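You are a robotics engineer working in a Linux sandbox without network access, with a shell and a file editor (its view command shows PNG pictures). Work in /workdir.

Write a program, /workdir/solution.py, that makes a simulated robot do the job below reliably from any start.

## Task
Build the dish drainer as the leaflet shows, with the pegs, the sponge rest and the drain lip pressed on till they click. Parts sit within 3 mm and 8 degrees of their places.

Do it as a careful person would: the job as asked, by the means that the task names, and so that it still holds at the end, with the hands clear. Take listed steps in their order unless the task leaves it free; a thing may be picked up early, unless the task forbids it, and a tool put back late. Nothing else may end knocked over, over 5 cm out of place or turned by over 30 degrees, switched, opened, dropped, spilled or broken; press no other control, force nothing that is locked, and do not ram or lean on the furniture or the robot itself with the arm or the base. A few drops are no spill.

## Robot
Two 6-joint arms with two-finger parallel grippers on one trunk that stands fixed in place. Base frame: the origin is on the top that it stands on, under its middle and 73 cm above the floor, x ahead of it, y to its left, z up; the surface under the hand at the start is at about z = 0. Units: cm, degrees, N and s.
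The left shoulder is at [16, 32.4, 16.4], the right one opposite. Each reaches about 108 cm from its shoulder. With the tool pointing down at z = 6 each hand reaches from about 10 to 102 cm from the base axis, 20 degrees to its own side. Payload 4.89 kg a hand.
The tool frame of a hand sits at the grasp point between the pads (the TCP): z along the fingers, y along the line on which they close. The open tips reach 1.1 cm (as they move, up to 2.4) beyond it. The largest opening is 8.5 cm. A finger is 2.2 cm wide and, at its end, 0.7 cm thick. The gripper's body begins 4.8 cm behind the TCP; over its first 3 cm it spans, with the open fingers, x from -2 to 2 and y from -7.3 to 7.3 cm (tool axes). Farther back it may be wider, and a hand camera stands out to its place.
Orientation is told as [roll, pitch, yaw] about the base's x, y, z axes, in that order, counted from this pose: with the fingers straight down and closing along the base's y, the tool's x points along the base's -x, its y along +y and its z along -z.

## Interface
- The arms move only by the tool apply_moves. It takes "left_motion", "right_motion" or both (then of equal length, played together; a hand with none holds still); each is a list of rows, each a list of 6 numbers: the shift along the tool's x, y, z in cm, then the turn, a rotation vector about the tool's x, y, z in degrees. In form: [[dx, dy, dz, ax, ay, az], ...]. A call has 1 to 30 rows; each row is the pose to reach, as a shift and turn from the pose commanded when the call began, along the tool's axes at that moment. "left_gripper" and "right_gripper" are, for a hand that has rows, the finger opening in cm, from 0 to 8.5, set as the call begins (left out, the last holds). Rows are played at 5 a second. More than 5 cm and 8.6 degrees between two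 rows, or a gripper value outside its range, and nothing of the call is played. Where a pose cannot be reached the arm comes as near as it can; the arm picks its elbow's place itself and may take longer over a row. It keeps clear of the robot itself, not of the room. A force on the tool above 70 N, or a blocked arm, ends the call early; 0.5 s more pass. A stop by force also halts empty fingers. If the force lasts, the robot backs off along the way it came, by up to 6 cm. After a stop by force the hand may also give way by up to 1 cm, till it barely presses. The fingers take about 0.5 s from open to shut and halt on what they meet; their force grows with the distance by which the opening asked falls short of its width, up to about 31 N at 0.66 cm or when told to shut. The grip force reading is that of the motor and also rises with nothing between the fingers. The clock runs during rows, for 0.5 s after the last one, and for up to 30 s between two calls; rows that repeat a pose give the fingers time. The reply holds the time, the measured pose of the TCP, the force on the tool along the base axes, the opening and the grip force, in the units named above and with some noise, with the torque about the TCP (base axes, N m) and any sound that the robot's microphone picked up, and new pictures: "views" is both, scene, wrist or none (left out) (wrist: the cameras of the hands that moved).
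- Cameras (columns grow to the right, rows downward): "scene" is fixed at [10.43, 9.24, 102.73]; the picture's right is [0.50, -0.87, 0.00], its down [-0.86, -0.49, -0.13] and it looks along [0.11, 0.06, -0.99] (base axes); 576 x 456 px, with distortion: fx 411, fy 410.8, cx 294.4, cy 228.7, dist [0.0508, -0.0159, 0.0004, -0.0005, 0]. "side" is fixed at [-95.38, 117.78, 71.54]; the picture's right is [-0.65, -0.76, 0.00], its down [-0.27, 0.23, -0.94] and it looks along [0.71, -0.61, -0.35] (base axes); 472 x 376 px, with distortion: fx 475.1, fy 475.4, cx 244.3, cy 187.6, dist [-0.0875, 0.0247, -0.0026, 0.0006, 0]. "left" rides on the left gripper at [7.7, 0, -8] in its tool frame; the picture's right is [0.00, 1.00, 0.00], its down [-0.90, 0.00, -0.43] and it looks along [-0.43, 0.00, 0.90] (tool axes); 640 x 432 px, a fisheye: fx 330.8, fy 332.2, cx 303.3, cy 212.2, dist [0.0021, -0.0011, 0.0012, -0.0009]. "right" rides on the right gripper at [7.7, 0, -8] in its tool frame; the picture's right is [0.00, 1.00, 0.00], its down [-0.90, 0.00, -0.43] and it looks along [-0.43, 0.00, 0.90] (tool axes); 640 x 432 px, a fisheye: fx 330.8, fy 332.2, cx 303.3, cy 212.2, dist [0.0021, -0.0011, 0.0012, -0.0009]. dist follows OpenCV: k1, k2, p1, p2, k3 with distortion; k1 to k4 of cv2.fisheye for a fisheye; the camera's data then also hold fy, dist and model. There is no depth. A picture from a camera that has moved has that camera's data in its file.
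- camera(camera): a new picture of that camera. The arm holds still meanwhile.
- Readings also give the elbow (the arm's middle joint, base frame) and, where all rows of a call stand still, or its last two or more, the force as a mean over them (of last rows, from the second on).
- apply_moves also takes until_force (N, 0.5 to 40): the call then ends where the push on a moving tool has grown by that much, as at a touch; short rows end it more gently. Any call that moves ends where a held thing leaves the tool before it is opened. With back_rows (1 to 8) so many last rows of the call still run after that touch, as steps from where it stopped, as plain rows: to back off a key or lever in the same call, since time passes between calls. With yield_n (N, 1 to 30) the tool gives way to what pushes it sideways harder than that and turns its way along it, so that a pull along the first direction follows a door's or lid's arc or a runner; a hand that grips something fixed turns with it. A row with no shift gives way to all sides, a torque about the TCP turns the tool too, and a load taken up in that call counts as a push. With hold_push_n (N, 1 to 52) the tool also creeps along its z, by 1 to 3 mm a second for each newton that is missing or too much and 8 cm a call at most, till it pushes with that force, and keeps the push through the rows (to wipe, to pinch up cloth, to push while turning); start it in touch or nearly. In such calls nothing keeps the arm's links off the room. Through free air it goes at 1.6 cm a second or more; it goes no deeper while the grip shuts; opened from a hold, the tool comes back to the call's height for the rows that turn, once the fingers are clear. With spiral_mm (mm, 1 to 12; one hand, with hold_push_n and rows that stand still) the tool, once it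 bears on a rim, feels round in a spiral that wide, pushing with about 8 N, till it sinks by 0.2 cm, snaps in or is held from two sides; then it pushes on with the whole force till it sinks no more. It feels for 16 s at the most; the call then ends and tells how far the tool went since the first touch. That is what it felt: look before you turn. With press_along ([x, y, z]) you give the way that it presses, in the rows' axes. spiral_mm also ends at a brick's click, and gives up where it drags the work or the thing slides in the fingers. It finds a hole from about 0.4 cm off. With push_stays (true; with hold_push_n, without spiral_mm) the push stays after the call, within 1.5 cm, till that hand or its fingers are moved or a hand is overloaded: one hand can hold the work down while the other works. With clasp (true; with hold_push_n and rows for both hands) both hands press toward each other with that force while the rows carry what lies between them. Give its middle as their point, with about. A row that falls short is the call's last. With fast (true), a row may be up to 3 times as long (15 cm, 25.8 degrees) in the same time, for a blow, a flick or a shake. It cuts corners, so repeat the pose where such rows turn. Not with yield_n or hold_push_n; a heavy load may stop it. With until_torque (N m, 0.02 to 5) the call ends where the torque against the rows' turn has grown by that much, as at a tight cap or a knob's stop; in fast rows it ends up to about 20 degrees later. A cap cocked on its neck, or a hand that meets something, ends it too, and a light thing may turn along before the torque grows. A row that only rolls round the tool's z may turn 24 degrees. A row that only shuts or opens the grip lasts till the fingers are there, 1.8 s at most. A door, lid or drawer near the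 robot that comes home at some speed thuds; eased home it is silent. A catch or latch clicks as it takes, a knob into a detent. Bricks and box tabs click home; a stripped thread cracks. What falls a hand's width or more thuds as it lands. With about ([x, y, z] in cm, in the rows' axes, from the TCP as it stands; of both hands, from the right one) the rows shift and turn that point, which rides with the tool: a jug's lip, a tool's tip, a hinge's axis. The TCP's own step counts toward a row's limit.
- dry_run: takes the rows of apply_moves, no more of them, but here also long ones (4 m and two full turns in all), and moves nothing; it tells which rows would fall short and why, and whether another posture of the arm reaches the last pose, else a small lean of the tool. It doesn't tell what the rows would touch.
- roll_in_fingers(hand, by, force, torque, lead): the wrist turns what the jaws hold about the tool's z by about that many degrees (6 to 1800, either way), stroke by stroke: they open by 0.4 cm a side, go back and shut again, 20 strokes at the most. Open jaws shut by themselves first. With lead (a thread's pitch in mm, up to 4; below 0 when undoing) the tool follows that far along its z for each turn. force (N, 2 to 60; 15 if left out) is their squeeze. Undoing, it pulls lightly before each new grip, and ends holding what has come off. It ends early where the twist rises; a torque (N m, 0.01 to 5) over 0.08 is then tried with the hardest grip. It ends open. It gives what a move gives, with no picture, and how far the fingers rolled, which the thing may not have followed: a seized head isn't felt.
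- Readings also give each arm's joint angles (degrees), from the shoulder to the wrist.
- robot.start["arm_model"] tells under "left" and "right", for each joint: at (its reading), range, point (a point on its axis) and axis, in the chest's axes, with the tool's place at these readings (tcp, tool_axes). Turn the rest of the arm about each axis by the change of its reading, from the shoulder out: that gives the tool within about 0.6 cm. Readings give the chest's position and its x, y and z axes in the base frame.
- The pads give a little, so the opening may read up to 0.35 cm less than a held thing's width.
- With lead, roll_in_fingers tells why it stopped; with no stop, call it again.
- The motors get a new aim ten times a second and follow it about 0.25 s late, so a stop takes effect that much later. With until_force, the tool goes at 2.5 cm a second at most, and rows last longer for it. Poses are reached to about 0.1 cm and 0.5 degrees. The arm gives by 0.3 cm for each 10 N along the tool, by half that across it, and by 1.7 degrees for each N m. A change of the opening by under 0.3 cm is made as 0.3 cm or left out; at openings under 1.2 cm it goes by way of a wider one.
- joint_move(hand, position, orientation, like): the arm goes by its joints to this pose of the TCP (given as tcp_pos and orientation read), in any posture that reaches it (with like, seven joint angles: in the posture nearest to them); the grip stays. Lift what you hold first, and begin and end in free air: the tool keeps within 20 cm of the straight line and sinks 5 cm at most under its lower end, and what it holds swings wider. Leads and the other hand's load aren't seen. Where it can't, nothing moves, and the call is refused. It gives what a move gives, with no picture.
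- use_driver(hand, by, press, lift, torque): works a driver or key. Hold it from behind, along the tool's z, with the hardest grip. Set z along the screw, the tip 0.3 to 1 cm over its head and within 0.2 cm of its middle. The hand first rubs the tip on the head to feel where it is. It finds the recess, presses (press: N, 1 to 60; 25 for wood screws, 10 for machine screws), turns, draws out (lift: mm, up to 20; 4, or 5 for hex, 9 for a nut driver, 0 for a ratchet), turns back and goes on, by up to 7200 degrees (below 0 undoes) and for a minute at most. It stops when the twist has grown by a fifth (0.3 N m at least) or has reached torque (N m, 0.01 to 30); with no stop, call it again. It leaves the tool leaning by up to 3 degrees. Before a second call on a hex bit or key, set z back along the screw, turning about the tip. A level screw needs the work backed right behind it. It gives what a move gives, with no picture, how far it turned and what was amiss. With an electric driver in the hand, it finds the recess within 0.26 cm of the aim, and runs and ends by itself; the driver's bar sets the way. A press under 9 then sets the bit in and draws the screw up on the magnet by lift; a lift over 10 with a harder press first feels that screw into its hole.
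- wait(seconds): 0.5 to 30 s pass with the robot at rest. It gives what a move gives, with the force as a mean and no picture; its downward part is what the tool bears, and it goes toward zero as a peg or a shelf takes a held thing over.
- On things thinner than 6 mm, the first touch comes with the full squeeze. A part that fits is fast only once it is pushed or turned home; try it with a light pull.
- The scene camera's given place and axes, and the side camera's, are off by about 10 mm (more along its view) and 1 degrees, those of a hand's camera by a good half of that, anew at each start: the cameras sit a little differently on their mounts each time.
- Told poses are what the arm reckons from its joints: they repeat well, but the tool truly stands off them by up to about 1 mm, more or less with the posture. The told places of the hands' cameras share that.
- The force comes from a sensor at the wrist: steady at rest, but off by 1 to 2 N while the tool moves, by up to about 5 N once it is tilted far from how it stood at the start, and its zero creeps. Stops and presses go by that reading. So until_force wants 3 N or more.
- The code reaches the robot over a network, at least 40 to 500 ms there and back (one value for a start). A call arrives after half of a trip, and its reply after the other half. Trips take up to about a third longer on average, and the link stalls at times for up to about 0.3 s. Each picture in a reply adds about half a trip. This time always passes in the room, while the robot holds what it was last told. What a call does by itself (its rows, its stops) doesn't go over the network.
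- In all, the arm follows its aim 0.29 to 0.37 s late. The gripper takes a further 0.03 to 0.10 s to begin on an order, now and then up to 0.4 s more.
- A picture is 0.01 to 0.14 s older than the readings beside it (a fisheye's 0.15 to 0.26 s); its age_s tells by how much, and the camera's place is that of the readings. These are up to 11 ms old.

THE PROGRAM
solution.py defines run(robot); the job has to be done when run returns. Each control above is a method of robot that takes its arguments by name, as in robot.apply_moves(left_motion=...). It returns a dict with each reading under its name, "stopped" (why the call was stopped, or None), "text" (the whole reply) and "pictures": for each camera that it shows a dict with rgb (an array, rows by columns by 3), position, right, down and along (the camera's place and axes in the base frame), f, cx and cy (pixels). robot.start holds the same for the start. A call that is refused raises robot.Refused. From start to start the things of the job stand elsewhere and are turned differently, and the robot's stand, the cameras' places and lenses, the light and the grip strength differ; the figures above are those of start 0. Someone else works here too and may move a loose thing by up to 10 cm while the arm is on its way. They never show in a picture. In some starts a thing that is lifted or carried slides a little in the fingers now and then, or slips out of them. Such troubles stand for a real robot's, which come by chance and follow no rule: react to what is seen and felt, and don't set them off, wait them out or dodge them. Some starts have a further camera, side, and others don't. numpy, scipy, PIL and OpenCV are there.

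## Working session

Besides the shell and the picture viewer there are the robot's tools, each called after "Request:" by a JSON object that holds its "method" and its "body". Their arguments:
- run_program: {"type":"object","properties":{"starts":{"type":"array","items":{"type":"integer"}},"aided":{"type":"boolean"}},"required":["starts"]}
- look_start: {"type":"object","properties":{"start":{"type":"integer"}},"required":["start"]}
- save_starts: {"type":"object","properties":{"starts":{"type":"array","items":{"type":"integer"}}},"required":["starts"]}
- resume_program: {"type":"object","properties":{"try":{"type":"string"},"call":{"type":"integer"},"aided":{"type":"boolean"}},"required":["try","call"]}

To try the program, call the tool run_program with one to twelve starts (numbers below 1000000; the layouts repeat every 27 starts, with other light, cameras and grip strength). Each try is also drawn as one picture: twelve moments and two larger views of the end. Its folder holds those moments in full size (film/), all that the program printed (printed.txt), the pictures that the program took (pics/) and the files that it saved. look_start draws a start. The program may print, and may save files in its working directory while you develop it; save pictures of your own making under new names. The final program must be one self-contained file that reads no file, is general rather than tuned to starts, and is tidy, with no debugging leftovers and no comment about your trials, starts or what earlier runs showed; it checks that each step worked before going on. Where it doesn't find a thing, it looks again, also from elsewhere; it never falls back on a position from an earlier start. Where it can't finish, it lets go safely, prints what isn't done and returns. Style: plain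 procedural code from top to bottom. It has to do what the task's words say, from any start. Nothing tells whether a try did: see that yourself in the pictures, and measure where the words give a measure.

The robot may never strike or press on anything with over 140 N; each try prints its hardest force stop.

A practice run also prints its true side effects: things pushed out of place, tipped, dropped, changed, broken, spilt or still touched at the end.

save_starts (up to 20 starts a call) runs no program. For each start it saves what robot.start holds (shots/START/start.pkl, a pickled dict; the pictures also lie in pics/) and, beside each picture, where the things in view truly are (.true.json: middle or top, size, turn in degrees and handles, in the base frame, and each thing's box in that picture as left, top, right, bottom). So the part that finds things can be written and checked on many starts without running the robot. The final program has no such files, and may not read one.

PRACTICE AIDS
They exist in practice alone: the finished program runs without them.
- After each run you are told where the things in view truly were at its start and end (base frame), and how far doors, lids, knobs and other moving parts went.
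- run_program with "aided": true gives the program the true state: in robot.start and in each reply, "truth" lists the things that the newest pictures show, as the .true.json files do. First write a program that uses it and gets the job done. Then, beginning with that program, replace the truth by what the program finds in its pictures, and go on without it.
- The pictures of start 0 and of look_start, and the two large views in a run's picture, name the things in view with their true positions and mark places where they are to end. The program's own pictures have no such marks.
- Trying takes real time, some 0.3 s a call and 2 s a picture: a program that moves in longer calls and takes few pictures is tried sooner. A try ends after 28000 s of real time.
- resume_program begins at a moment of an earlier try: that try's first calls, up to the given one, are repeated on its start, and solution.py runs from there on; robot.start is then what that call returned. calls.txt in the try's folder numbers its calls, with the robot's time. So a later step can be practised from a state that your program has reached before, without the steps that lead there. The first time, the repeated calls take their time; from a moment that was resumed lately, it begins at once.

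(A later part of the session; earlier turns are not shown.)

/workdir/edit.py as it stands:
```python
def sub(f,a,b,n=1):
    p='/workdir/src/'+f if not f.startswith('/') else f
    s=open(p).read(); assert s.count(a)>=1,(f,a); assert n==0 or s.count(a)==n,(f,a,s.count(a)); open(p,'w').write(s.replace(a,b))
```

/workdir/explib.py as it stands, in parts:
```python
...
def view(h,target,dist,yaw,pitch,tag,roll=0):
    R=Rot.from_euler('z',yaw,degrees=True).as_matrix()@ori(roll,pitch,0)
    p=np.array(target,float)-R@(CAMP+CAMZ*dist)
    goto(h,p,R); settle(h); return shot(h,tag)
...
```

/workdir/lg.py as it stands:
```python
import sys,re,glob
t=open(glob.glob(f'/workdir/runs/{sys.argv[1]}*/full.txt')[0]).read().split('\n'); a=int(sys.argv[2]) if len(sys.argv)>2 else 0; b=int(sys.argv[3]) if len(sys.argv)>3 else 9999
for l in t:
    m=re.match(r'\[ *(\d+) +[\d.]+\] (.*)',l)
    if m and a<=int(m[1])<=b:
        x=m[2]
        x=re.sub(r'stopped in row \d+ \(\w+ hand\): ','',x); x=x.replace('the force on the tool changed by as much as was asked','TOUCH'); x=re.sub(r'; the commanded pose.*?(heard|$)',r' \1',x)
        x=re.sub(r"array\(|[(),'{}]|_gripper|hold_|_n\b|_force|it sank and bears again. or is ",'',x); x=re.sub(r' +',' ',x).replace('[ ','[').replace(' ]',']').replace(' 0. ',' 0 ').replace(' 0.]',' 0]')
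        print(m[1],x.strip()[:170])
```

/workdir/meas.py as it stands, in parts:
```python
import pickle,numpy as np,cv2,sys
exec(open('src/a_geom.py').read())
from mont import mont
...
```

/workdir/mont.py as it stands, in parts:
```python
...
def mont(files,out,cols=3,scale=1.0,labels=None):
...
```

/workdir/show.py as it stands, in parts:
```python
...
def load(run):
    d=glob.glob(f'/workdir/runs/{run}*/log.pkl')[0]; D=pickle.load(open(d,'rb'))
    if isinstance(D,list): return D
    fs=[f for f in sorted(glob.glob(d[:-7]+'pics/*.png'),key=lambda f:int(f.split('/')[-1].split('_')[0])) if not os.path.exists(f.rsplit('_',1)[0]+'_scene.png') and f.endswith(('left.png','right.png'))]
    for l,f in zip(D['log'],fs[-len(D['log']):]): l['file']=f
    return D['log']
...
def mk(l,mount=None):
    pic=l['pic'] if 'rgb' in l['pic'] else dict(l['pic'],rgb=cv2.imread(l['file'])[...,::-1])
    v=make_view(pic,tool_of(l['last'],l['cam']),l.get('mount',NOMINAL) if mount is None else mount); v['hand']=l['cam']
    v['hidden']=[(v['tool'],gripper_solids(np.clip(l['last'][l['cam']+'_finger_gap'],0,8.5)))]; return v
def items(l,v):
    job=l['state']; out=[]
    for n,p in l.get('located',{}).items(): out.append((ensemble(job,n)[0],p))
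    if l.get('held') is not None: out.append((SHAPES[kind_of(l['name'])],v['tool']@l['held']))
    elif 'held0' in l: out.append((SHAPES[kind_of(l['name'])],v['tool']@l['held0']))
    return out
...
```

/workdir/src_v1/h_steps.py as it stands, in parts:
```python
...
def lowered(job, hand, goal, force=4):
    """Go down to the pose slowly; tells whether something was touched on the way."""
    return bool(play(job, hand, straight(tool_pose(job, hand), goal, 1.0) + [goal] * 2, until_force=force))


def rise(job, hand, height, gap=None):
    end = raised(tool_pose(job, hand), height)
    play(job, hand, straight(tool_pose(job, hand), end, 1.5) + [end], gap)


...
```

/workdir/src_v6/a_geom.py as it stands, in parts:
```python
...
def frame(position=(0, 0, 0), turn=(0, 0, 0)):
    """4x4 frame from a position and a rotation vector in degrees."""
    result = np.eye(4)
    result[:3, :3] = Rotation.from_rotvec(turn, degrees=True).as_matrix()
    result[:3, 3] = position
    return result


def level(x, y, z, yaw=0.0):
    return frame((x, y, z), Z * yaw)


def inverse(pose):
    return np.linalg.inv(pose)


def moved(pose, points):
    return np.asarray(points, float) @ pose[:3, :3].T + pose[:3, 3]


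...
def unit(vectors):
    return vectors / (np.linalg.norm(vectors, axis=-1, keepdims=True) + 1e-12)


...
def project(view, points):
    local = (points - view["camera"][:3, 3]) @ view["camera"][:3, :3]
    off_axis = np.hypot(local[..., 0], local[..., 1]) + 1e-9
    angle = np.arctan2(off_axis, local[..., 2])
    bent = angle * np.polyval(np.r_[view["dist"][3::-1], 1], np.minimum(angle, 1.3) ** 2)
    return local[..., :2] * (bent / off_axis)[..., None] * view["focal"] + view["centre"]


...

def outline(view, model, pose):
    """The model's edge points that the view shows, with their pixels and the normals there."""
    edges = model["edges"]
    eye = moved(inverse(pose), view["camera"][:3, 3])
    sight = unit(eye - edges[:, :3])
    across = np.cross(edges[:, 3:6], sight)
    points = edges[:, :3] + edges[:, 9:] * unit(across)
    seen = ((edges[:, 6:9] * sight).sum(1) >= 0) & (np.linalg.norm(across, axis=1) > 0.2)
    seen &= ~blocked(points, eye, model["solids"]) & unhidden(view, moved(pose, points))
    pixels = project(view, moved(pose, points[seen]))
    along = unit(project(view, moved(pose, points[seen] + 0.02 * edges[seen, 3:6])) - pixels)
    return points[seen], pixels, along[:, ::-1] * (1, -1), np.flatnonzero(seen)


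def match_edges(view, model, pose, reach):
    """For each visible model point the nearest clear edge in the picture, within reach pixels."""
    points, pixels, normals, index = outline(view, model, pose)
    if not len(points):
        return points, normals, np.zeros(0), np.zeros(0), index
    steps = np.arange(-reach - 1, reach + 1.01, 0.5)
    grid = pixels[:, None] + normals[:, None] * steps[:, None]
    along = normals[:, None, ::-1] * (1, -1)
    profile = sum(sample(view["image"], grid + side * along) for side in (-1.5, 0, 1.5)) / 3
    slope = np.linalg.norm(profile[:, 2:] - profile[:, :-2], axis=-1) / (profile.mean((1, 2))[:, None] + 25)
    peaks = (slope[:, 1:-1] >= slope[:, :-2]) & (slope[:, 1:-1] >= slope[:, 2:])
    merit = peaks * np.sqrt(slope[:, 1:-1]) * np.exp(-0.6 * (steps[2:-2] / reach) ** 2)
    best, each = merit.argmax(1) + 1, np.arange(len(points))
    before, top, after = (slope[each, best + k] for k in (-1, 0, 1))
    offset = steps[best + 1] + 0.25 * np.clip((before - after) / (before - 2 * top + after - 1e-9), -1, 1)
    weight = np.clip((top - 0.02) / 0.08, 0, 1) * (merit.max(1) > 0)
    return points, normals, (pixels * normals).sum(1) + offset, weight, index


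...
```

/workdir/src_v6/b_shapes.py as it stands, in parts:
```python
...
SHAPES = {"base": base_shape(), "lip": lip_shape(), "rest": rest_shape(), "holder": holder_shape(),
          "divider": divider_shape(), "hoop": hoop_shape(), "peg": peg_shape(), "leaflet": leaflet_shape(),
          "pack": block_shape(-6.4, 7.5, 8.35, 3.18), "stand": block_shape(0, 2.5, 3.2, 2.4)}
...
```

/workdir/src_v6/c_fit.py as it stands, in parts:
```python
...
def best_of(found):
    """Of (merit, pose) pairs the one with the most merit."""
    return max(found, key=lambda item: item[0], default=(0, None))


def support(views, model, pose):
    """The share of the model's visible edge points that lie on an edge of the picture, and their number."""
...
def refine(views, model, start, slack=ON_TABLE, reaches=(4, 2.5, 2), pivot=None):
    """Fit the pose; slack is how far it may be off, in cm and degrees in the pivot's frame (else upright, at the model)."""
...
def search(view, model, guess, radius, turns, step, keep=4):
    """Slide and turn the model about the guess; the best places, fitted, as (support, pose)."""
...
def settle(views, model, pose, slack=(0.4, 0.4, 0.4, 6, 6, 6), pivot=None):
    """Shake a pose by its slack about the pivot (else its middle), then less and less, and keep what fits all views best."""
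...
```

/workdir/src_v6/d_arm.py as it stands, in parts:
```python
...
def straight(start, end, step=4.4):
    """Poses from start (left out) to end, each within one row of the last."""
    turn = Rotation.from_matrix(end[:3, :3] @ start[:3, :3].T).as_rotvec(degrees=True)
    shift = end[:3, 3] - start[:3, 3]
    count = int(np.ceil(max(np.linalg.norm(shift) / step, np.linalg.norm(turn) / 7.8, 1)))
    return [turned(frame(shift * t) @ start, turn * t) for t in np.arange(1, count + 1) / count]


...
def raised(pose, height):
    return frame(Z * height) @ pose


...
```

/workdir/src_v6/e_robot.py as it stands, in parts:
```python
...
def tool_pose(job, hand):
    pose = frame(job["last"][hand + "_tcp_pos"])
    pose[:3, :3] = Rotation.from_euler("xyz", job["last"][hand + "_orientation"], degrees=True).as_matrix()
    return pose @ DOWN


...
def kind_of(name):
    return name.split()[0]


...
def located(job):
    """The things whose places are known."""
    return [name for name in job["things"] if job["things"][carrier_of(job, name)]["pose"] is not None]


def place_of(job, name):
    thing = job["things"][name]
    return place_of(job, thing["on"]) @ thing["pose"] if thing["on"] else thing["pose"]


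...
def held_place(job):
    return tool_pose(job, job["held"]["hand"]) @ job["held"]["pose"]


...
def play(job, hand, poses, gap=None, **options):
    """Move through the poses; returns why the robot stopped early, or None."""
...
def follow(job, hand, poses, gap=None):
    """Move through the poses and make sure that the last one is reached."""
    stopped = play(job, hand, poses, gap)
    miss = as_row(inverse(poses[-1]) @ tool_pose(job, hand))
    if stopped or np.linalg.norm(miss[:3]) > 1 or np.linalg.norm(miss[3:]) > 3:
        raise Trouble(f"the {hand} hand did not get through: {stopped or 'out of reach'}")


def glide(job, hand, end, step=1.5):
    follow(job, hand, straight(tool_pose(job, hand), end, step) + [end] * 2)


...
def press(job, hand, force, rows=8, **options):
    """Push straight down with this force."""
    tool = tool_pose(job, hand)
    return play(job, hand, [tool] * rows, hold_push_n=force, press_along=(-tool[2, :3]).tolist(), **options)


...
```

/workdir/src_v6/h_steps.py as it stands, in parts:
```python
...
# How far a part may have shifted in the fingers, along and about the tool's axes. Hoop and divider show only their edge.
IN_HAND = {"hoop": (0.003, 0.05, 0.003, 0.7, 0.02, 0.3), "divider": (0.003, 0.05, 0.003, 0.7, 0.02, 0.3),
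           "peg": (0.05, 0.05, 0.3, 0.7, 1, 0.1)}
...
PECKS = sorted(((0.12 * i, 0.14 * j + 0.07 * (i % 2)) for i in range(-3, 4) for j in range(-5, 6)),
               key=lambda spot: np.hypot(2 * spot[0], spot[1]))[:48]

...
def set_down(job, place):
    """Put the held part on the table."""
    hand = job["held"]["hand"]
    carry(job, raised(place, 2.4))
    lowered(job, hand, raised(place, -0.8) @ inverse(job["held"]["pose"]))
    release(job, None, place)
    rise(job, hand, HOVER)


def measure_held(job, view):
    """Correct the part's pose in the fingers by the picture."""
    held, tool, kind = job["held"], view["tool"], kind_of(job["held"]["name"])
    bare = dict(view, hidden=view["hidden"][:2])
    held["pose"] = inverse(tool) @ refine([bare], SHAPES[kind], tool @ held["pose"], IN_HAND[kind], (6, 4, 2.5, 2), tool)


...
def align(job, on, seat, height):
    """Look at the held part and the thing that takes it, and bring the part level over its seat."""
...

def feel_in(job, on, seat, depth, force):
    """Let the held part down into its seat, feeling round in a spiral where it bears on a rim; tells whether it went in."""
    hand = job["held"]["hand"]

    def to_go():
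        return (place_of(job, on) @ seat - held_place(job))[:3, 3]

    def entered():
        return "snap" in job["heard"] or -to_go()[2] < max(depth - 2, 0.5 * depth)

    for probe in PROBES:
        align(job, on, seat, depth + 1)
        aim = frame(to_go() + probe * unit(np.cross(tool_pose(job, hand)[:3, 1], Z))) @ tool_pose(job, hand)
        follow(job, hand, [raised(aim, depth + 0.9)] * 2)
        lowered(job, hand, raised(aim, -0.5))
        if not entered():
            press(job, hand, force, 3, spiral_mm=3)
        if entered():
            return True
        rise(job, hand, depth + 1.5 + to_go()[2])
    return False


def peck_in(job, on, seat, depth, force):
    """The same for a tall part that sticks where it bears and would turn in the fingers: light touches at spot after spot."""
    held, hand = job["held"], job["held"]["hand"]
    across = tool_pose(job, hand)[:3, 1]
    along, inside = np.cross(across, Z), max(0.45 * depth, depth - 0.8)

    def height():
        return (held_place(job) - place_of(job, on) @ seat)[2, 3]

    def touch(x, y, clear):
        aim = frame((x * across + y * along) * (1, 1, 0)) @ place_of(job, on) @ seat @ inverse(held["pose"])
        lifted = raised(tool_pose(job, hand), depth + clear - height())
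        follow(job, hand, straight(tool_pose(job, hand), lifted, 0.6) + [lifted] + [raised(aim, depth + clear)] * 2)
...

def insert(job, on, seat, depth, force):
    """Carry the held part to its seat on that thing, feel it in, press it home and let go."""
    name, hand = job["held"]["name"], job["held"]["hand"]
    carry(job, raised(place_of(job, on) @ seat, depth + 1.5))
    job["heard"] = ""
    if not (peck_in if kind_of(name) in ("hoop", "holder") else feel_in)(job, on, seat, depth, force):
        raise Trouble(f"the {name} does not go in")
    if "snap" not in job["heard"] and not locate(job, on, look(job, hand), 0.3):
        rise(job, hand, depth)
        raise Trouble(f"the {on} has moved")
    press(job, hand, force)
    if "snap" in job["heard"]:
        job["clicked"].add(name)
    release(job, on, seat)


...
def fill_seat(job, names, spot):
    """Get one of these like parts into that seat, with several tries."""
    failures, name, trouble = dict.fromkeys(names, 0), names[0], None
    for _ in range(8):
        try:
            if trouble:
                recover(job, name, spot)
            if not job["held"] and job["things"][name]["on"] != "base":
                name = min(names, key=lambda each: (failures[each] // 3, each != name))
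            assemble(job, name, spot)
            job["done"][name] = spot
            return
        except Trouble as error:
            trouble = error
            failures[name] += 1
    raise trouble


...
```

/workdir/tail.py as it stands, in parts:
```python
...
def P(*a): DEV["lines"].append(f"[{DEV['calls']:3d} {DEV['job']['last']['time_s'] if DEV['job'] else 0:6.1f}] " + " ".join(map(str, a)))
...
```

View /workdir/v/a.png

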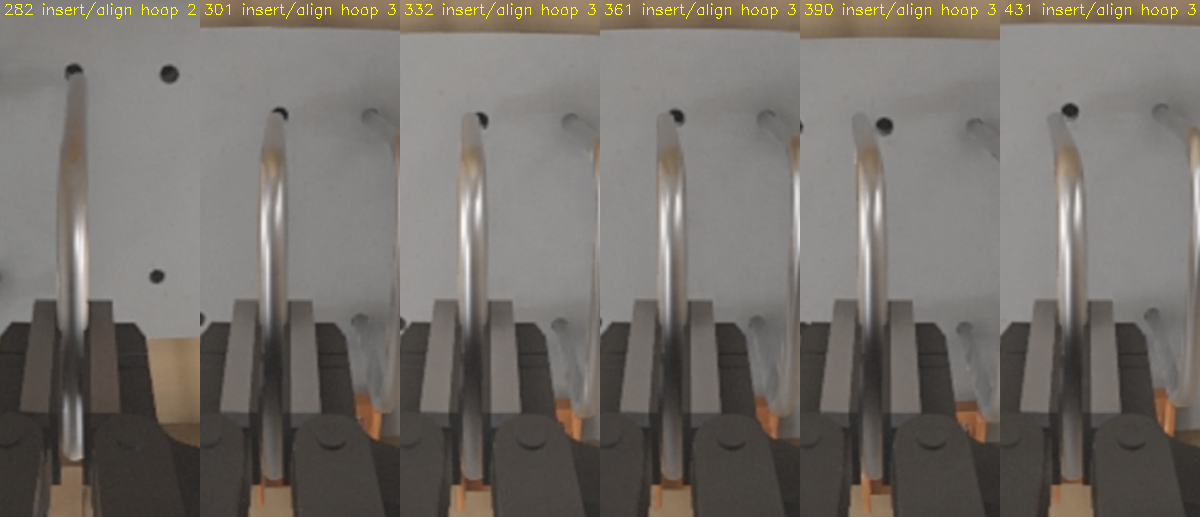

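```bash
cd /workdir && cat > t38.py <<'E'
from show import *
import dev
D=[]
for d in sorted(glob.glob('runs/0*_start*')):
    if d[5:8] not in('019','022','025') : continue
    for l in load(d[5:]):
        if 'held0' in l and l['name'].startswith('hoop') and l.get('truth'):
            v=mk(l); P=v['tool']@l['held0']; mid=moved(P,(0,0,4.44)); c=[t for t in l['truth'] if t['name'].endswith('hoop')]
            if not c: continue
            t=min(c,key=lambda t:np.linalg.norm(t['centre']-mid))
            if np.linalg.norm(t['centre']-mid)<1: D.append((d[5:],l['call'],{k:l[k] for k in('pic','file','last','cam','mount','held0','held')},np.array(t['centre']),t['tilt'],l['state']['held']['lean']))
pickle.dump(D,open('v/hoops.pkl','wb')); print(len(D))
E
python t38.py; cat > t39.py <<'E'
from show import *
import dev
D=pickle.load(open('v/hoops.pkl','rb')); M=SHAPES['hoop']
src=open('src/a_geom.py').read(); a=src.index('def outline('); b=src.index('def match_edges(')
def thr(x): exec(src[a:b].replace('> 0.2','> %g'%x),dev.__dict__)
def est_old(v,P): return refine([v],M,P,IN_HAND['hoop'],(6,4,2.5,2),v['tool'])
def est_wide(v,P): return refine([v],M,P,(0.003,0.03,0.003,2,0.02,0.3),(6,4,2.5,2),v['tool'])
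def est_multi(v,P):
    T=v['tool']; c=[refine([v],M,T@frame(turn=X*a)@inverse(T)@P,(0.003,0.03,0.003,1,0.02,0.3),(3,2.5,2),T) for a in np.arange(-4,4.1,1)]
    return best_of((dev.support([v],M,p)[0],p) for p in c)[1]
def est_settle(v,P): return settle([v],M,P,(0.15,0.03,0.003,2,0.02,0.3),v['tool'])
R={}
for name,f,t in (('old',est_old,.2),('old.06',est_old,.06),('wide',est_wide,.06),('multi',est_multi,.06),('settle',est_settle,.06)):
    thr(t); e=[];ps=[]
    for run,call,l,c,tilt,lean in D:
        v=mk(l); p=f(v,v['tool']@l['held0']); ps.append(p); e.append(v['tool'][:3,1]@(c-moved(p,(0,0,4.44))))
    e=np.array(e); R[name]=(e,ps); L=np.array([d[5] for d in D])
    print(name,'rms %.3f'%e.std(),'mean %.3f'%e.mean(),'>.12:',(abs(e)>.12).sum(),{int(k):(int((L==k).sum()),round(float(np.sqrt((e[L==k]**2).mean())),3)) for k in set(L)})
pickle.dump(R,open('v/hoopR.pkl','wb'))
E
python t39.py
```

```text
114
old rms 0.213 mean -0.109 >.12: 31 {0: (71, 0.18), 10: (37, 0.337), 20: (2, 0.095), -10: (4, 0.046)}
old.06 rms 0.215 mean -0.107 >.12: 26 {0: (71, 0.18), 10: (37, 0.339), 20: (2, 0.086), -10: (4, 0.046)}
wide rms 0.214 mean -0.102 >.12: 22 {0: (71, 0.179), 10: (37, 0.333), 20: (2, 0.081), -10: (4, 0.041)}
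multi rms 0.222 mean -0.086 >.12: 16 {0: (71, 0.178), 10: (37, 0.336), 20: (2, 0.093), -10: (4, 0.04)}
settle rms 0.199 mean -0.060 >.12: 22 {0: (71, 0.184), 10: (37, 0.259), 20: (2, 0.074), -10: (4, 0.047)}
```

```bash
cd /workdir && cat > t40.py <<'E'
from show import *
D=pickle.load(open('v/hoops.pkl','rb')); R=pickle.load(open('v/hoopR.pkl','rb')); M=SHAPES['hoop']
six=np.array([d[0]=='025_start6' and d[1]>300 for d in D])
for n,(e,ps) in R.items(): print(n,'others rms %.3f max %.2f'%(np.sqrt((e[~six]**2).mean()),abs(e[~six]).max()),'six',(e[six]*100).round().astype(int))
print([d[4] for d,k in zip(D,six) if k])
n=sys.argv[1]; e,ps=R[n]; ims=[];tags=[]
for k in list(np.argsort(-abs(e)*~six)[:4])+list(np.flatnonzero(six)[[0,1,3,6,8,10,14,20]]):
    v=mk(D[k][2]); im=v['image'][100:260,275:345,::-1]; im=cv2.resize(np.clip((im-60)*1.9,0,255).astype(np.uint8),None,fx=200/70,fy=200/70,interpolation=cv2.INTER_CUBIC)
    E=M['edges']; 
    for q in (project(v,moved(ps[k],E[(E[:,9]==0)|(E[:,2]>6.9),:3]))-(275,100)+.5)*200/70-.5: cv2.circle(im,(int(q[0]*16),int(q[1]*16)),11,(255,0,255),-1,cv2.LINE_AA,4)
    ims.append(im[:330]); tags.append('%s %d e%.2f'%(D[k][0][9:],D[k][1],e[k]))
mont(ims,'v/a.png',6,1,tags)
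E
python t40.py multi
```

```text
old others rms 0.075 max 0.24 six [-15 -17 -27 -20 -30 -35 -53 -54 -74 -79 -75 -75 -83  -5 -23 -25 -37 -29 -51 -73 -97]
old.06 others rms 0.074 max 0.28 six [ -2 -18 -26 -44 -31 -33 -53 -60 -73 -68 -70 -83 -81  -5 -23 -25 -37 -31 -51 -73 -97]
wide others rms 0.063 max 0.16 six [  -2   -1   -9  -45  -31  -33  -52  -60  -73  -70  -73  -84  -81   -8  -23  -25  -38  -27  -43  -73 -100]
multi others rms 0.062 max 0.16 six [  -2   -2   -9   -4   -7  -33  -67  -62  -73  -71  -71  -73 -101   -8   -6  -12    0  -31  -51  -65 -111]
settle others rms 0.074 max 0.18 six [ -1  -1  -6   1  -5   0 -15 -32 -70 -66 -67 -61 -63  -8  -5 -13   0 -22 -44 -95 -99]
[1, 2, 3, 4, 4, 5, 6, 7, 10, 10, 11, 10, 10, 0, 1, 3, 4, 4, 6, 9, 12]
```

View /workdir/v/a.png

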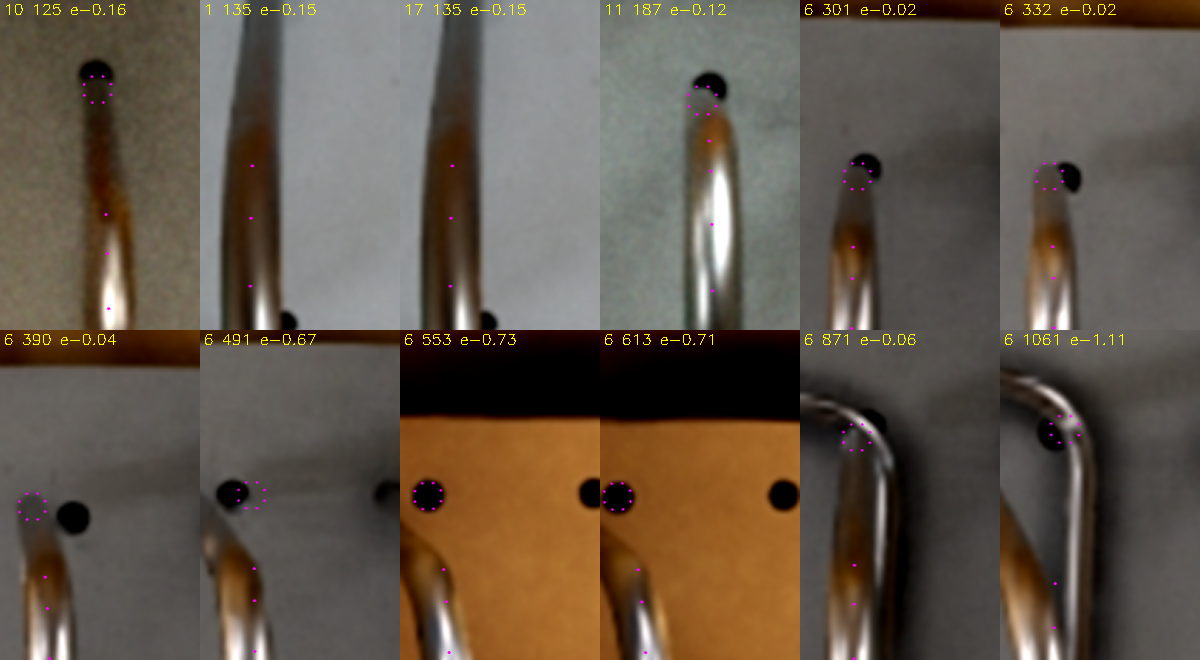

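```bash
cd /workdir && python lg.py 025_start6 76 240 | grep -v "until" | cut -c1-130; python lg.py 025_start6 85 240 | grep until | awk '{print $1,$6,$7,$8,$10,$11,$12}' | tr -d '[]' | tr '\n' ';' | cut -c1-700; echo; python lg.py 025_start6 206 240 | grep until | awk '{print $1,$6,$7,$8}' | tr -d '[]' | tr '\n' ';'; echo;  python lg.py 025_start8 217 235 | cut -c1-130;  python lg.py 025_start8 352 450 | grep -v "ribs\|sitting\|find" | cut -c1-130 | tail -32
```

```text
79 locate holder True [40.57 -19.88 0 37.88 0] moved [0. 0.11 0.34] sup 0.54 138
79 ribs -2
79 ribs 54
79 locate holder True [40.53 -19.83 0 37.56 0] moved [-0.01 0.06 -0.32] sup 0.70 140
79 ribs -0
79 ribs 55
80 pick holder right lean 0 w 5.6 cost 3.4
82 locate holder True [40.57 -19.85 0 128.05 0] moved [-0.04 -0.03 0.49] sup 0.60 177
85 locate holder True [40.64 -19.88 0 126.9 0] moved [-0.06 -0.03 -1.16] sup 0.57 177
86 r right: 0.0 p [40.64 -19.86 8.32] F [-0.32 0.67 0.58] gap 5.59 |
89 held [-0.04 -0.01 0.07 -0.06 -0.04 0.26] tip [-0.05 -0. 0.07] sup 0.52 175
89 TRUE-prior tool axes [0.02 0.05 0.03] tilt 0 prior tilt 0.2
89 locate base True [29.04 2.72 0 -12.51 0] moved [0.04 -0.04 0.15] sup 0.92 156
120 held [-0. -0.01 0.07 0 0.04 0.07] tip [0. -0.01 0.07] sup 0.55 171
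120 TRUE-prior tool axes [0.06 0.02 -0.09] tilt 0 prior tilt 0.1
120 locate base True [29.03 2.74 0 -12.58 0] moved [-0.01 0.01 -0.07] sup 0.93 157
149 held [0. 0.01 0.07 0.11 0.05 0.06] tip [0.01 -0.01 0.07] sup 0.58 174
149 TRUE-prior tool axes [0.04 0.03 -0.06] tilt 0 prior tilt 0.1
149 locate base True [29.03 2.76 0 -12.51 0] moved [-0. 0.02 0.07] sup 0.92 160
178 held [-0.01 0 0.06 0.06 -0.02 0.02] tip [-0.01 -0. 0.06] sup 0.60 176
178 TRUE-prior tool axes [0.03 0.01 -0.05] tilt 0 prior tilt 0.2
178 locate base True [29.01 2.74 0 -12.55 0] moved [-0.02 -0.02 -0.04] sup 0.91 161
206 TROUBLE holder in insert the holder does not go in
206 >> recover cpu 138
209 find base 0.00 None
215 find base 0.81 [29.03 2.75 0 -12.67 0]
215 >> aim_anew cpu 146
215 >> show_held cpu 146
220 study [-0.06 -0.02 0.03 -0.44 0.69 0.33] true-mid [[-0.02 0.02 -0.05] 0] tilt 0.9
222 ===== holder cpu 146
224 held [-0.05 0 -0.08 0.57 0.6 -0.07] tip [0.03 -0.08 -0.08] sup 0.49 174
224 TRUE-prior tool axes [0.05 -0.01 -0.06] tilt 1 prior tilt 0.2
224 locate base True [29.05 2.74 0 -12.56 0] moved [0.02 -0.01 0.1] sup 0.93 147
228 locate base True [29.04 2.72 0 -12.54 0] moved [-0.01 -0.02 0.03] sup 0.92 137
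229 r push: 10 p [42.02 4.72 10.33] F [-1.25 -0.06 8.56] gap 5.59 |
232 locate base True [29.05 2.75 0 -12.57 0] moved [-0. 0.03 -0.03] sup 0.93 166
232 sitting holder 0.56 [-0.06 -0.06 -0.22 0.5 -0.3 -0.07]
232 ===== divider cpu 147
233 pick divider right lean 0 w 0.4 cost 2.0
235 locate stand True [29.04 -19.96 0 68.13 0] moved [0.06 0.04 -1.35] sup 0.76 122
238 locate stand True [29.05 -19.93 0 67.99 0] moved [0.02 -0. -0.14] sup 0.73 131
239 r right: 0.0 p [29.12 -19.94 11.34] F [-0.01 0.56 0.64] gap 0.41 |
92 41.99 4.76 11.2 -0.3 0.2 0.7;94 42.11 5.45 11.2 0.1 0.0 0.4;96 41.98 4.78 11.21 0.0 0.3 0.1;98 41.95 4.59 11.19 -0.4 1.0 0.3;100 42.04 4.91 11.21 0.1 0.1 0.6;102 42.09 4.69 11.2 0.2 0.4 0.4;104 42.02 4.77 11.19 -0.1 0.4 0.4;106 41.84 4.72 11.23 -0.1 0.4 0.7;108 41.9 4.84 11.21 -0.2 0.7 0.4;110 41.84 4.53 11.22 -0.4 0.6 0.7;112 42.03 5.06 11.22 0.6 0.2 0.9;114 42.0 4.48 11.21 -0.3 0.7 0.3;116 42.17 4.88 11.22 -0.1 0.3 0.6;118 41.84 4.64 11.21 0.3 0.2 0.6;123 42.14 5.59 11.2 -0.2 0.5 0.7;125 41.93 4.96 11.2 -0.5 0.3 0.5;127 41.82 4.31 11.2 0.2 0.6 0.2;129 42.07 5.19 11.22 0.0 0.0 0.8;131 41.99 4.32 11.22 0.0 0.5 0.7;133 42.19 5.07 11.22 0.1 0.4 0.4;135 41.77 4.5 11.22 -0.2 0.4 0.7;137 41.88

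227 41.98 4.69 10.35;237 29.12 -19.95 11.33;
217 TROUBLE holder in insert the holder does not go in
217 >> recover cpu 154
220 find base 0.15 [28.58 3.86 0 -179.61 0]
226 find base 0.63 [33.97 3.83 0 -179.59 0]
226 >> aim_anew cpu 160
226 >> show_held cpu 160
231 study [0.02 0.02 0.49 -0.4 -1.19 -0.16] true-mid [[-0.06 0.01 -0.] 1] tilt 1.3
233 ===== holder cpu 160
235 held [-0.09 -0. 0.08 -0.11 1.39 -0.] tip [0.12 0.01 0.08] sup 0.54 171
235 TRUE-prior tool axes [0.03 -0.01 0.22] tilt 0 prior tilt 0.2
235 locate base True [33.99 3.91 0 -179.57 0] moved [-0.01 -0.08 0.02] sup 0.86 99
402 locate holder True [38.49 -12.32 -0. 15.8 0.42] moved [0. -0.04 0.09] sup 0.54 177
403 l left: 0.0 p [38.49 -12.21 8.36] F [0.15 0.5 0.55] gap 5.59 |
406 held [-0.01 0.03 0.01 -0.19 0.2 -0.1] tip [0.02 0.06 0.01] sup 0.60 170
406 TRUE-prior tool axes [0.04 0.03 0.03] tilt 0 prior tilt 0.0
406 locate base True [34.11 3.9 0 -179.62 0] moved [-0.17 -0.06 -0.12] sup 0.94 164
409 l until: 3.5 p [21.93 -0.94 10.34] F [-0.4 0.3 0.3] gap 5.59 | TOUCH
410 locate base True [34.11 3.91 0 -179.67 0] moved [0. -0.01 -0.05] sup 0.92 147
411 l push: 10 p [21.95 -0.97 10.33] F [-1.38 1.88 8.49] gap 5.59 |
414 locate base True [34.08 3.92 0 -179.59 0] moved [0.03 -0.01 0.08] sup 0.92 171
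414 ===== divider cpu 193
416 pick divider right lean 0 w 0.4 cost 1.7
418 locate stand True [37.97 -27.34 0 91.3 0] moved [-0.01 -0.07 -0.79] sup 0.74 122
420 r until: 6 p [38.02 -27.35 11.22] F [0.6 0.11 0.16] gap 1.92 |
421 locate stand True [37.93 -27.36 0 91.18 0] moved [-0.03 0.04 -0.11] sup 0.76 131
422 r right: 0.0 p [38.02 -27.35 11.22] F [0.48 0.1 0.21] gap 0.4 |
425 held [0. 0.04 0 0.72 0 -0.02] tip [0. -0.1 -0.] sup 0.53 94
425 TRUE-prior tool axes [0.03 -0.12 0.54] tilt 1 prior tilt 0.4 SLID
425 locate base True [34.06 3.89 0 -179.57 0] moved [0.02 0.04 0.02] sup 0.93 203
428 r until: 4 p [21.9 -0.97 21.13] F [0.5 -0.2 -0.3] gap 0.36 | TOUCH
429 r push: 10 spiral_mm: 3 p [21.99 -0.82 13.75] F [0.61 0.23 5.77] gap 0.36 |
430 locate base True [34.04 3.9 0 -179.57 0] moved [0.03 -0.01 0.01] sup 0.93 162
431 r push: 10 p [22.0 -0.86 13.74] F [-1.08 0.47 9.84] gap 0.36 |
434 locate base True [34.05 3.89 0 -179.58 0] moved [-0.02 0.01 -0.01] sup 0.94 187
440 locate base True [34.05 3.86 0 -179.58 0] moved [0. 0.02 0] sup 0.90 187
440 locate base True [34.03 3.89 0 -179.61 0] moved [0.02 -0.03 -0.03] sup 0.92 174
440 locate base True [34.08 3.91 0 -179.58 0] moved [-0.05 -0.03 0.03] sup 0.93 198
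440 ===== hoop 1 cpu 195
443 pick hoop 1 left lean 0 w 0.6 cost 1.2
445 locate pack True [41.77 22.95 0 -127.21 0] moved [-0.1 0.02 -0.04] sup 0.74 379
447 l until: 6 p [37.93 32.68 10.14] F [0.23 -0.16 -0.32] gap 2.08 |
448 locate pack True [41.76 22.97 0 -127.32 0] moved [-0.02 -0.02 -0.12] sup 0.58 303
449 l left: 0.0 p [37.93 32.69 10.15] F [0.16 0.09 -0.16] gap 0.55 |
```

```bash
cd /workdir && python - <<'E'
import re,glob
for f in sorted(glob.glob('/workdir/runs/0*/full.txt')):
    if f.split('/')[3][:3] not in('017','019','022'): continue
    on=False;out=[];t0=0
    for l in open(f):
        m=re.search(r'===== (\w+)',l)
        if m: on=m[1]=='holder'
        if not on: continue
        t=float(re.match(r'\[ *\d+ +([\d.]+)',l)[1])
        m=re.search(r"\{'(until_force|hold_push_n)': ([\d.]+)(.*)\} p \[(.*?)\] F",l)
        if m and m[2]!='6': out.append(('S%.0fs:'%(t-t0) if 'spiral' in m[3] else 'P' if m[1]!='until_force' else '')+m[4].replace(', ','/'))
        m=re.search(r"held \[(.*?)\]",l)
        if m: out.append('roll'+m[1].split()[4])
        t0=t
    print(f.split('/')[3],' '.join(out)[:420])
E
```

```text
017_start0 roll-0.65 26.66/28.33/11.14 S2s:26.84/28.26/10.96 roll4.11 26.58/28.32/11.11 S2s:26.69/28.44/10.25 P26.66/28.42/10.24
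017_start14 roll-0.32 15.22/9.13/10.34 P15.21/9.15/10.31
017_start2 roll0.54 42.62/-33.46/10.33 P42.67/-33.48/10.31
019_start1 roll0.23 36.87/3.69/10.42 P36.89/3.66/10.4
019_start13 roll0.41 11.11/11.83/10.4 P11.13/11.86/10.38
019_start14 roll-0.19 15.35/8.88/11.17 S1s:15.34/8.91/10.38 P15.36/8.93/10.36
019_start15 roll-0.07 22.55/-13.19/10.33 P22.6/-13.14/10.3
019_start16 roll-0.09 32.94/-1.71/10.31 P32.96/-1.69/10.3
019_start17 roll-0.15 36.7/8.26/10.32 P36.72/8.27/10.31
019_start18 roll0.11 6.4/13.16/10.31 P6.41/13.17/10.3
019_start3 roll1.11 37.95/-29.4/10.34 P37.97/-29.41/10.32
022_start1 roll0.43 36.94/3.67/10.34 P36.99/3.63/10.31
022_start16 roll0.08 33.05/-1.62/10.38 P33.07/-1.6/10.37
022_start17 roll-0.62 36.71/8.2/11.16 S2s:36.78/8.46/10.91 roll3.02 36.84/8.13/11.07 S2s:36.73/8.29/10.83 roll2.82 36.82/8.44/11.21 S2s:36.73/8.24/10.75 roll4.91 36.68/7.64/11.0 S2s:36.68/7.71/10.86 roll2.74 36.89/8.46/11.09 S2s:36.78/8.52/11.06 roll0.54 36.64/7.15/11.01 S2s:36.6/7.31/10.93 roll2.42 36.7/8.8/11.01 S2s:36.57/8.87/10.99 roll-0.37 36.53/6.92/11.0 S2s:36.4/6.95/10.92 18.98/-15.94/8.14 roll0.18 36.65/8.19/11.16 S2s:3
```

```bash
cd /workdir && python - <<'E'
from edit import sub
sub('a_geom.py','''(np.linalg.norm(across, axis=1) > 0.2)''','''(np.linalg.norm(across, axis=1) > model.get("end on", 0.2))''')
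sub('h_steps.py','''    bare = dict(view, hidden=view["hidden"][:2])
    held["pose"] = inverse(tool) @ refine([bare], SHAPES[kind], tool @ held["pose"], IN_HAND[kind], (6, 4, 2.5, 2), tool)
''','''    views, model = [dict(view, hidden=view["hidden"][:2])], SHAPES[kind]
    if kind == "hoop":
        model = {**model, "end on": 0.06}
        fits = [refine(views, model, tool @ frame(turn=X * swing) @ held["pose"], IN_HAND[kind], (3, 2.5, 2), tool) for swing in range(-5, 6)]
    else:
        fits = [refine(views, model, tool @ held["pose"], IN_HAND[kind], (6, 4, 2.5, 2), tool)]
    held["pose"] = inverse(tool) @ max(fits, key=lambda pose: support(views, model, pose)[0])
''')
sub('h_steps.py','''IN_HAND = {"hoop": (0.003, 0.05, 0.003, 0.7, 0.02, 0.3),''','''IN_HAND = {"hoop": (0.003, 0.03, 0.003, 1, 0.02, 0.3),''')
sub('h_steps.py','''    """Correct the part's pose in the fingers by the picture."""''','''    """Correct the part's pose in the fingers by the picture. A hoop can swing about the bar that it is held by."""''')
s=open('src/h_steps.py').read()
a=s.index('def feel_in('); b=s.index('def insert(')
s=s[:a]+'''def height_over(job, on, seat):
    return (held_place(job) - place_of(job, on) @ seat)[2, 3]


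def aside(job, across, along):
    """A level shift, across and along the pads of the hand that holds a part."""
    closing = tool_pose(job, job["held"]["hand"])[:3, 1]
    return frame((across * closing + along * np.cross(closing, Z)) * (1, 1, 0))


def feel_in(job, on, seat, depth, force):
    """Let the held part down into its seat, feeling round in a spiral where it bears on a rim; tells whether it went in."""
    held, hand = job["held"], job["held"]["hand"]

    def entered():
        return "snap" in job["heard"] or height_over(job, on, seat) < max(depth - 2, 0.5 * depth)

    for probe in PROBES:
        align(job, on, seat, depth + 1)
        aim = aside(job, 0, probe) @ frame((place_of(job, on) @ seat - held_place(job))[:3, 3]) @ tool_pose(job, hand)
        follow(job, hand, [raised(aim, depth + 0.9)] * 2)
        lowered(job, hand, raised(aim, -0.5))
        if not entered():
            press(job, hand, force, 3, spiral_mm=3)
        if entered():
            return True
        rise(job, hand, depth + 1.5 - height_over(job, on, seat))
    return False


def tip_in(job, on, seat, depth, force):
    """The same for a box in a tight collar: one corner dips in and slides to the collar's corner, where the rest drops in."""
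    held, hand = job["held"], job["held"]["hand"]

    def tool(inward, height, tilt):
        return aside(job, 0, probe) @ place_of(job, on) @ seat @ frame((inward, inward, height), tilt * unit(X - Y)) @ inverse(held["pose"])

    for probe in PROBES:
        align(job, on, seat, depth + 1)
        glide(job, hand, tool(0.25, depth + 0.8, 4))
        lowered(job, hand, tool(0.25, 0, 4), 3.5, 0.12)
        end = tool(-0.15, height_over(job, on, seat), 4)
        play(job, hand, straight(tool_pose(job, hand), end, 0.05) + [end] * 4, hold_push_n=4, press_along=(-end[2, :3]).tolist())
        if height_over(job, on, seat) < 0.6 * depth:
            glide(job, hand, tool(0, 0.4 * depth, 0))
            return True
        rise(job, hand, 1.5)
    return False


def peck_in(job, on, seat, depth, force):
    """The same for a wire that sticks where it bears: light touches at spot after spot. It is measured beside its dark holes."""
    held, hand, inside = job["held"], job["held"]["hand"], 0.45 * depth

    def hover(across, along, clear):
        aim = aside(job, across, along) @ place_of(job, on) @ seat @ inverse(held["pose"])
        lifted = raised(tool_pose(job, hand), depth + clear - height_over(job, on, seat))
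        follow(job, hand, straight(tool_pose(job, hand), lifted, 0.6) + [lifted] + [raised(aim, depth + clear)] * 2)
        return aim

    def touch(across, along, clear):
        lowered(job, hand, raised(hover(across, along, clear), -0.6), 3.5, 0.12)
        return height_over(job, on, seat)

    for first in range(1, len(PECKS), 8):
        hover(0, 0.9, 1.2)
        align(job, on, seat, depth + 1)
        if first == 1 and touch(0, 0, 1) < 0.25 * depth:
            return True
        flat = touch(0, 0.8, 1)
        held["pose"] = inverse(tool_pose(job, hand)) @ raised(held_place(job), depth - flat)
        for across, along in PECKS[:1] + PECKS[first:first + 8]:
            if max(inside, depth - 0.8) < touch(across, along, 0.4) < depth - 0.2:
                press(job, hand, force, 4)
            if height_over(job, on, seat) < max(inside, depth - 0.8):
                return True
    rise(job, hand, 1.5)
    return False


'''+s[b:]
s=s.replace('''(peck_in if kind_of(name) in ("hoop", "holder") else feel_in)(job''','''{"hoop": peck_in, "holder": tip_in}.get(kind_of(name), feel_in)(job''')
s=s.replace('''    held, hand, inside = job["held"], job["held"]["hand"], 0.45 * depth
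''','''    held, hand, inside = job["held"], job["held"]["hand"], max(0.45 * depth, depth - 0.8)
''').replace('max(inside, depth - 0.8)','inside').replace("np.hypot(2 * spot[0], spot[1]))[:48]","np.hypot(2 * spot[0], spot[1]))[:49]")
s=s.replace('''    held, hand = job["held"], job["held"]["hand"]

    def entered():''','''    hand = job["held"]["hand"]

    def entered():''')
open('src/h_steps.py','w').write(s)
sub('h_steps.py','''    """Get one of these like parts into that seat, with several tries."""
    failures, name, trouble = dict.fromkeys(names, 0), names[0], None
    for _ in range(8):''','''    """Get one of these like parts into that seat, with several tries; one that is hard to take gives way to the next."""
    failures, name, trouble = dict.fromkeys(names, 0), names[0], None
    for _ in range(10):''')
sub('h_steps.py','''            failures[name] += 1
''','''            failures[name] += name in located(job)
''')
E
cat > x_tip.py <<'E'

_tip = tip_in
def tip_in(job, on, seat, depth, force):
    global PROBES
    PROBES = (0,)
    for off in [(0, 0), (.15, 0), (-.15, 0), (0, .15), (0, -.15), (.15, .15), (-.15, -.15), (.15, -.15), (-.15, .15), (.25, 0), (0, -.25), (-.25, 0), (0, .25), (0, 0)]:
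        ok = _tip(job, on, seat @ level(*off, 0), depth, force); h = height_over(job, on, seat)
        if ok: press(job, job["held"]["hand"], 10)
        P("STEP", off, ok, "%.2f %.2f" % (h, height_over(job, on, seat)))
        if ok: rise(job, job["held"]["hand"], 2.2)
    raise KeyboardInterrupt
KeyboardInterrupt = RuntimeError
E
EXTRA=x_tip.py python mk.py 025_start6 holder
```

```text
resume at call 75
```

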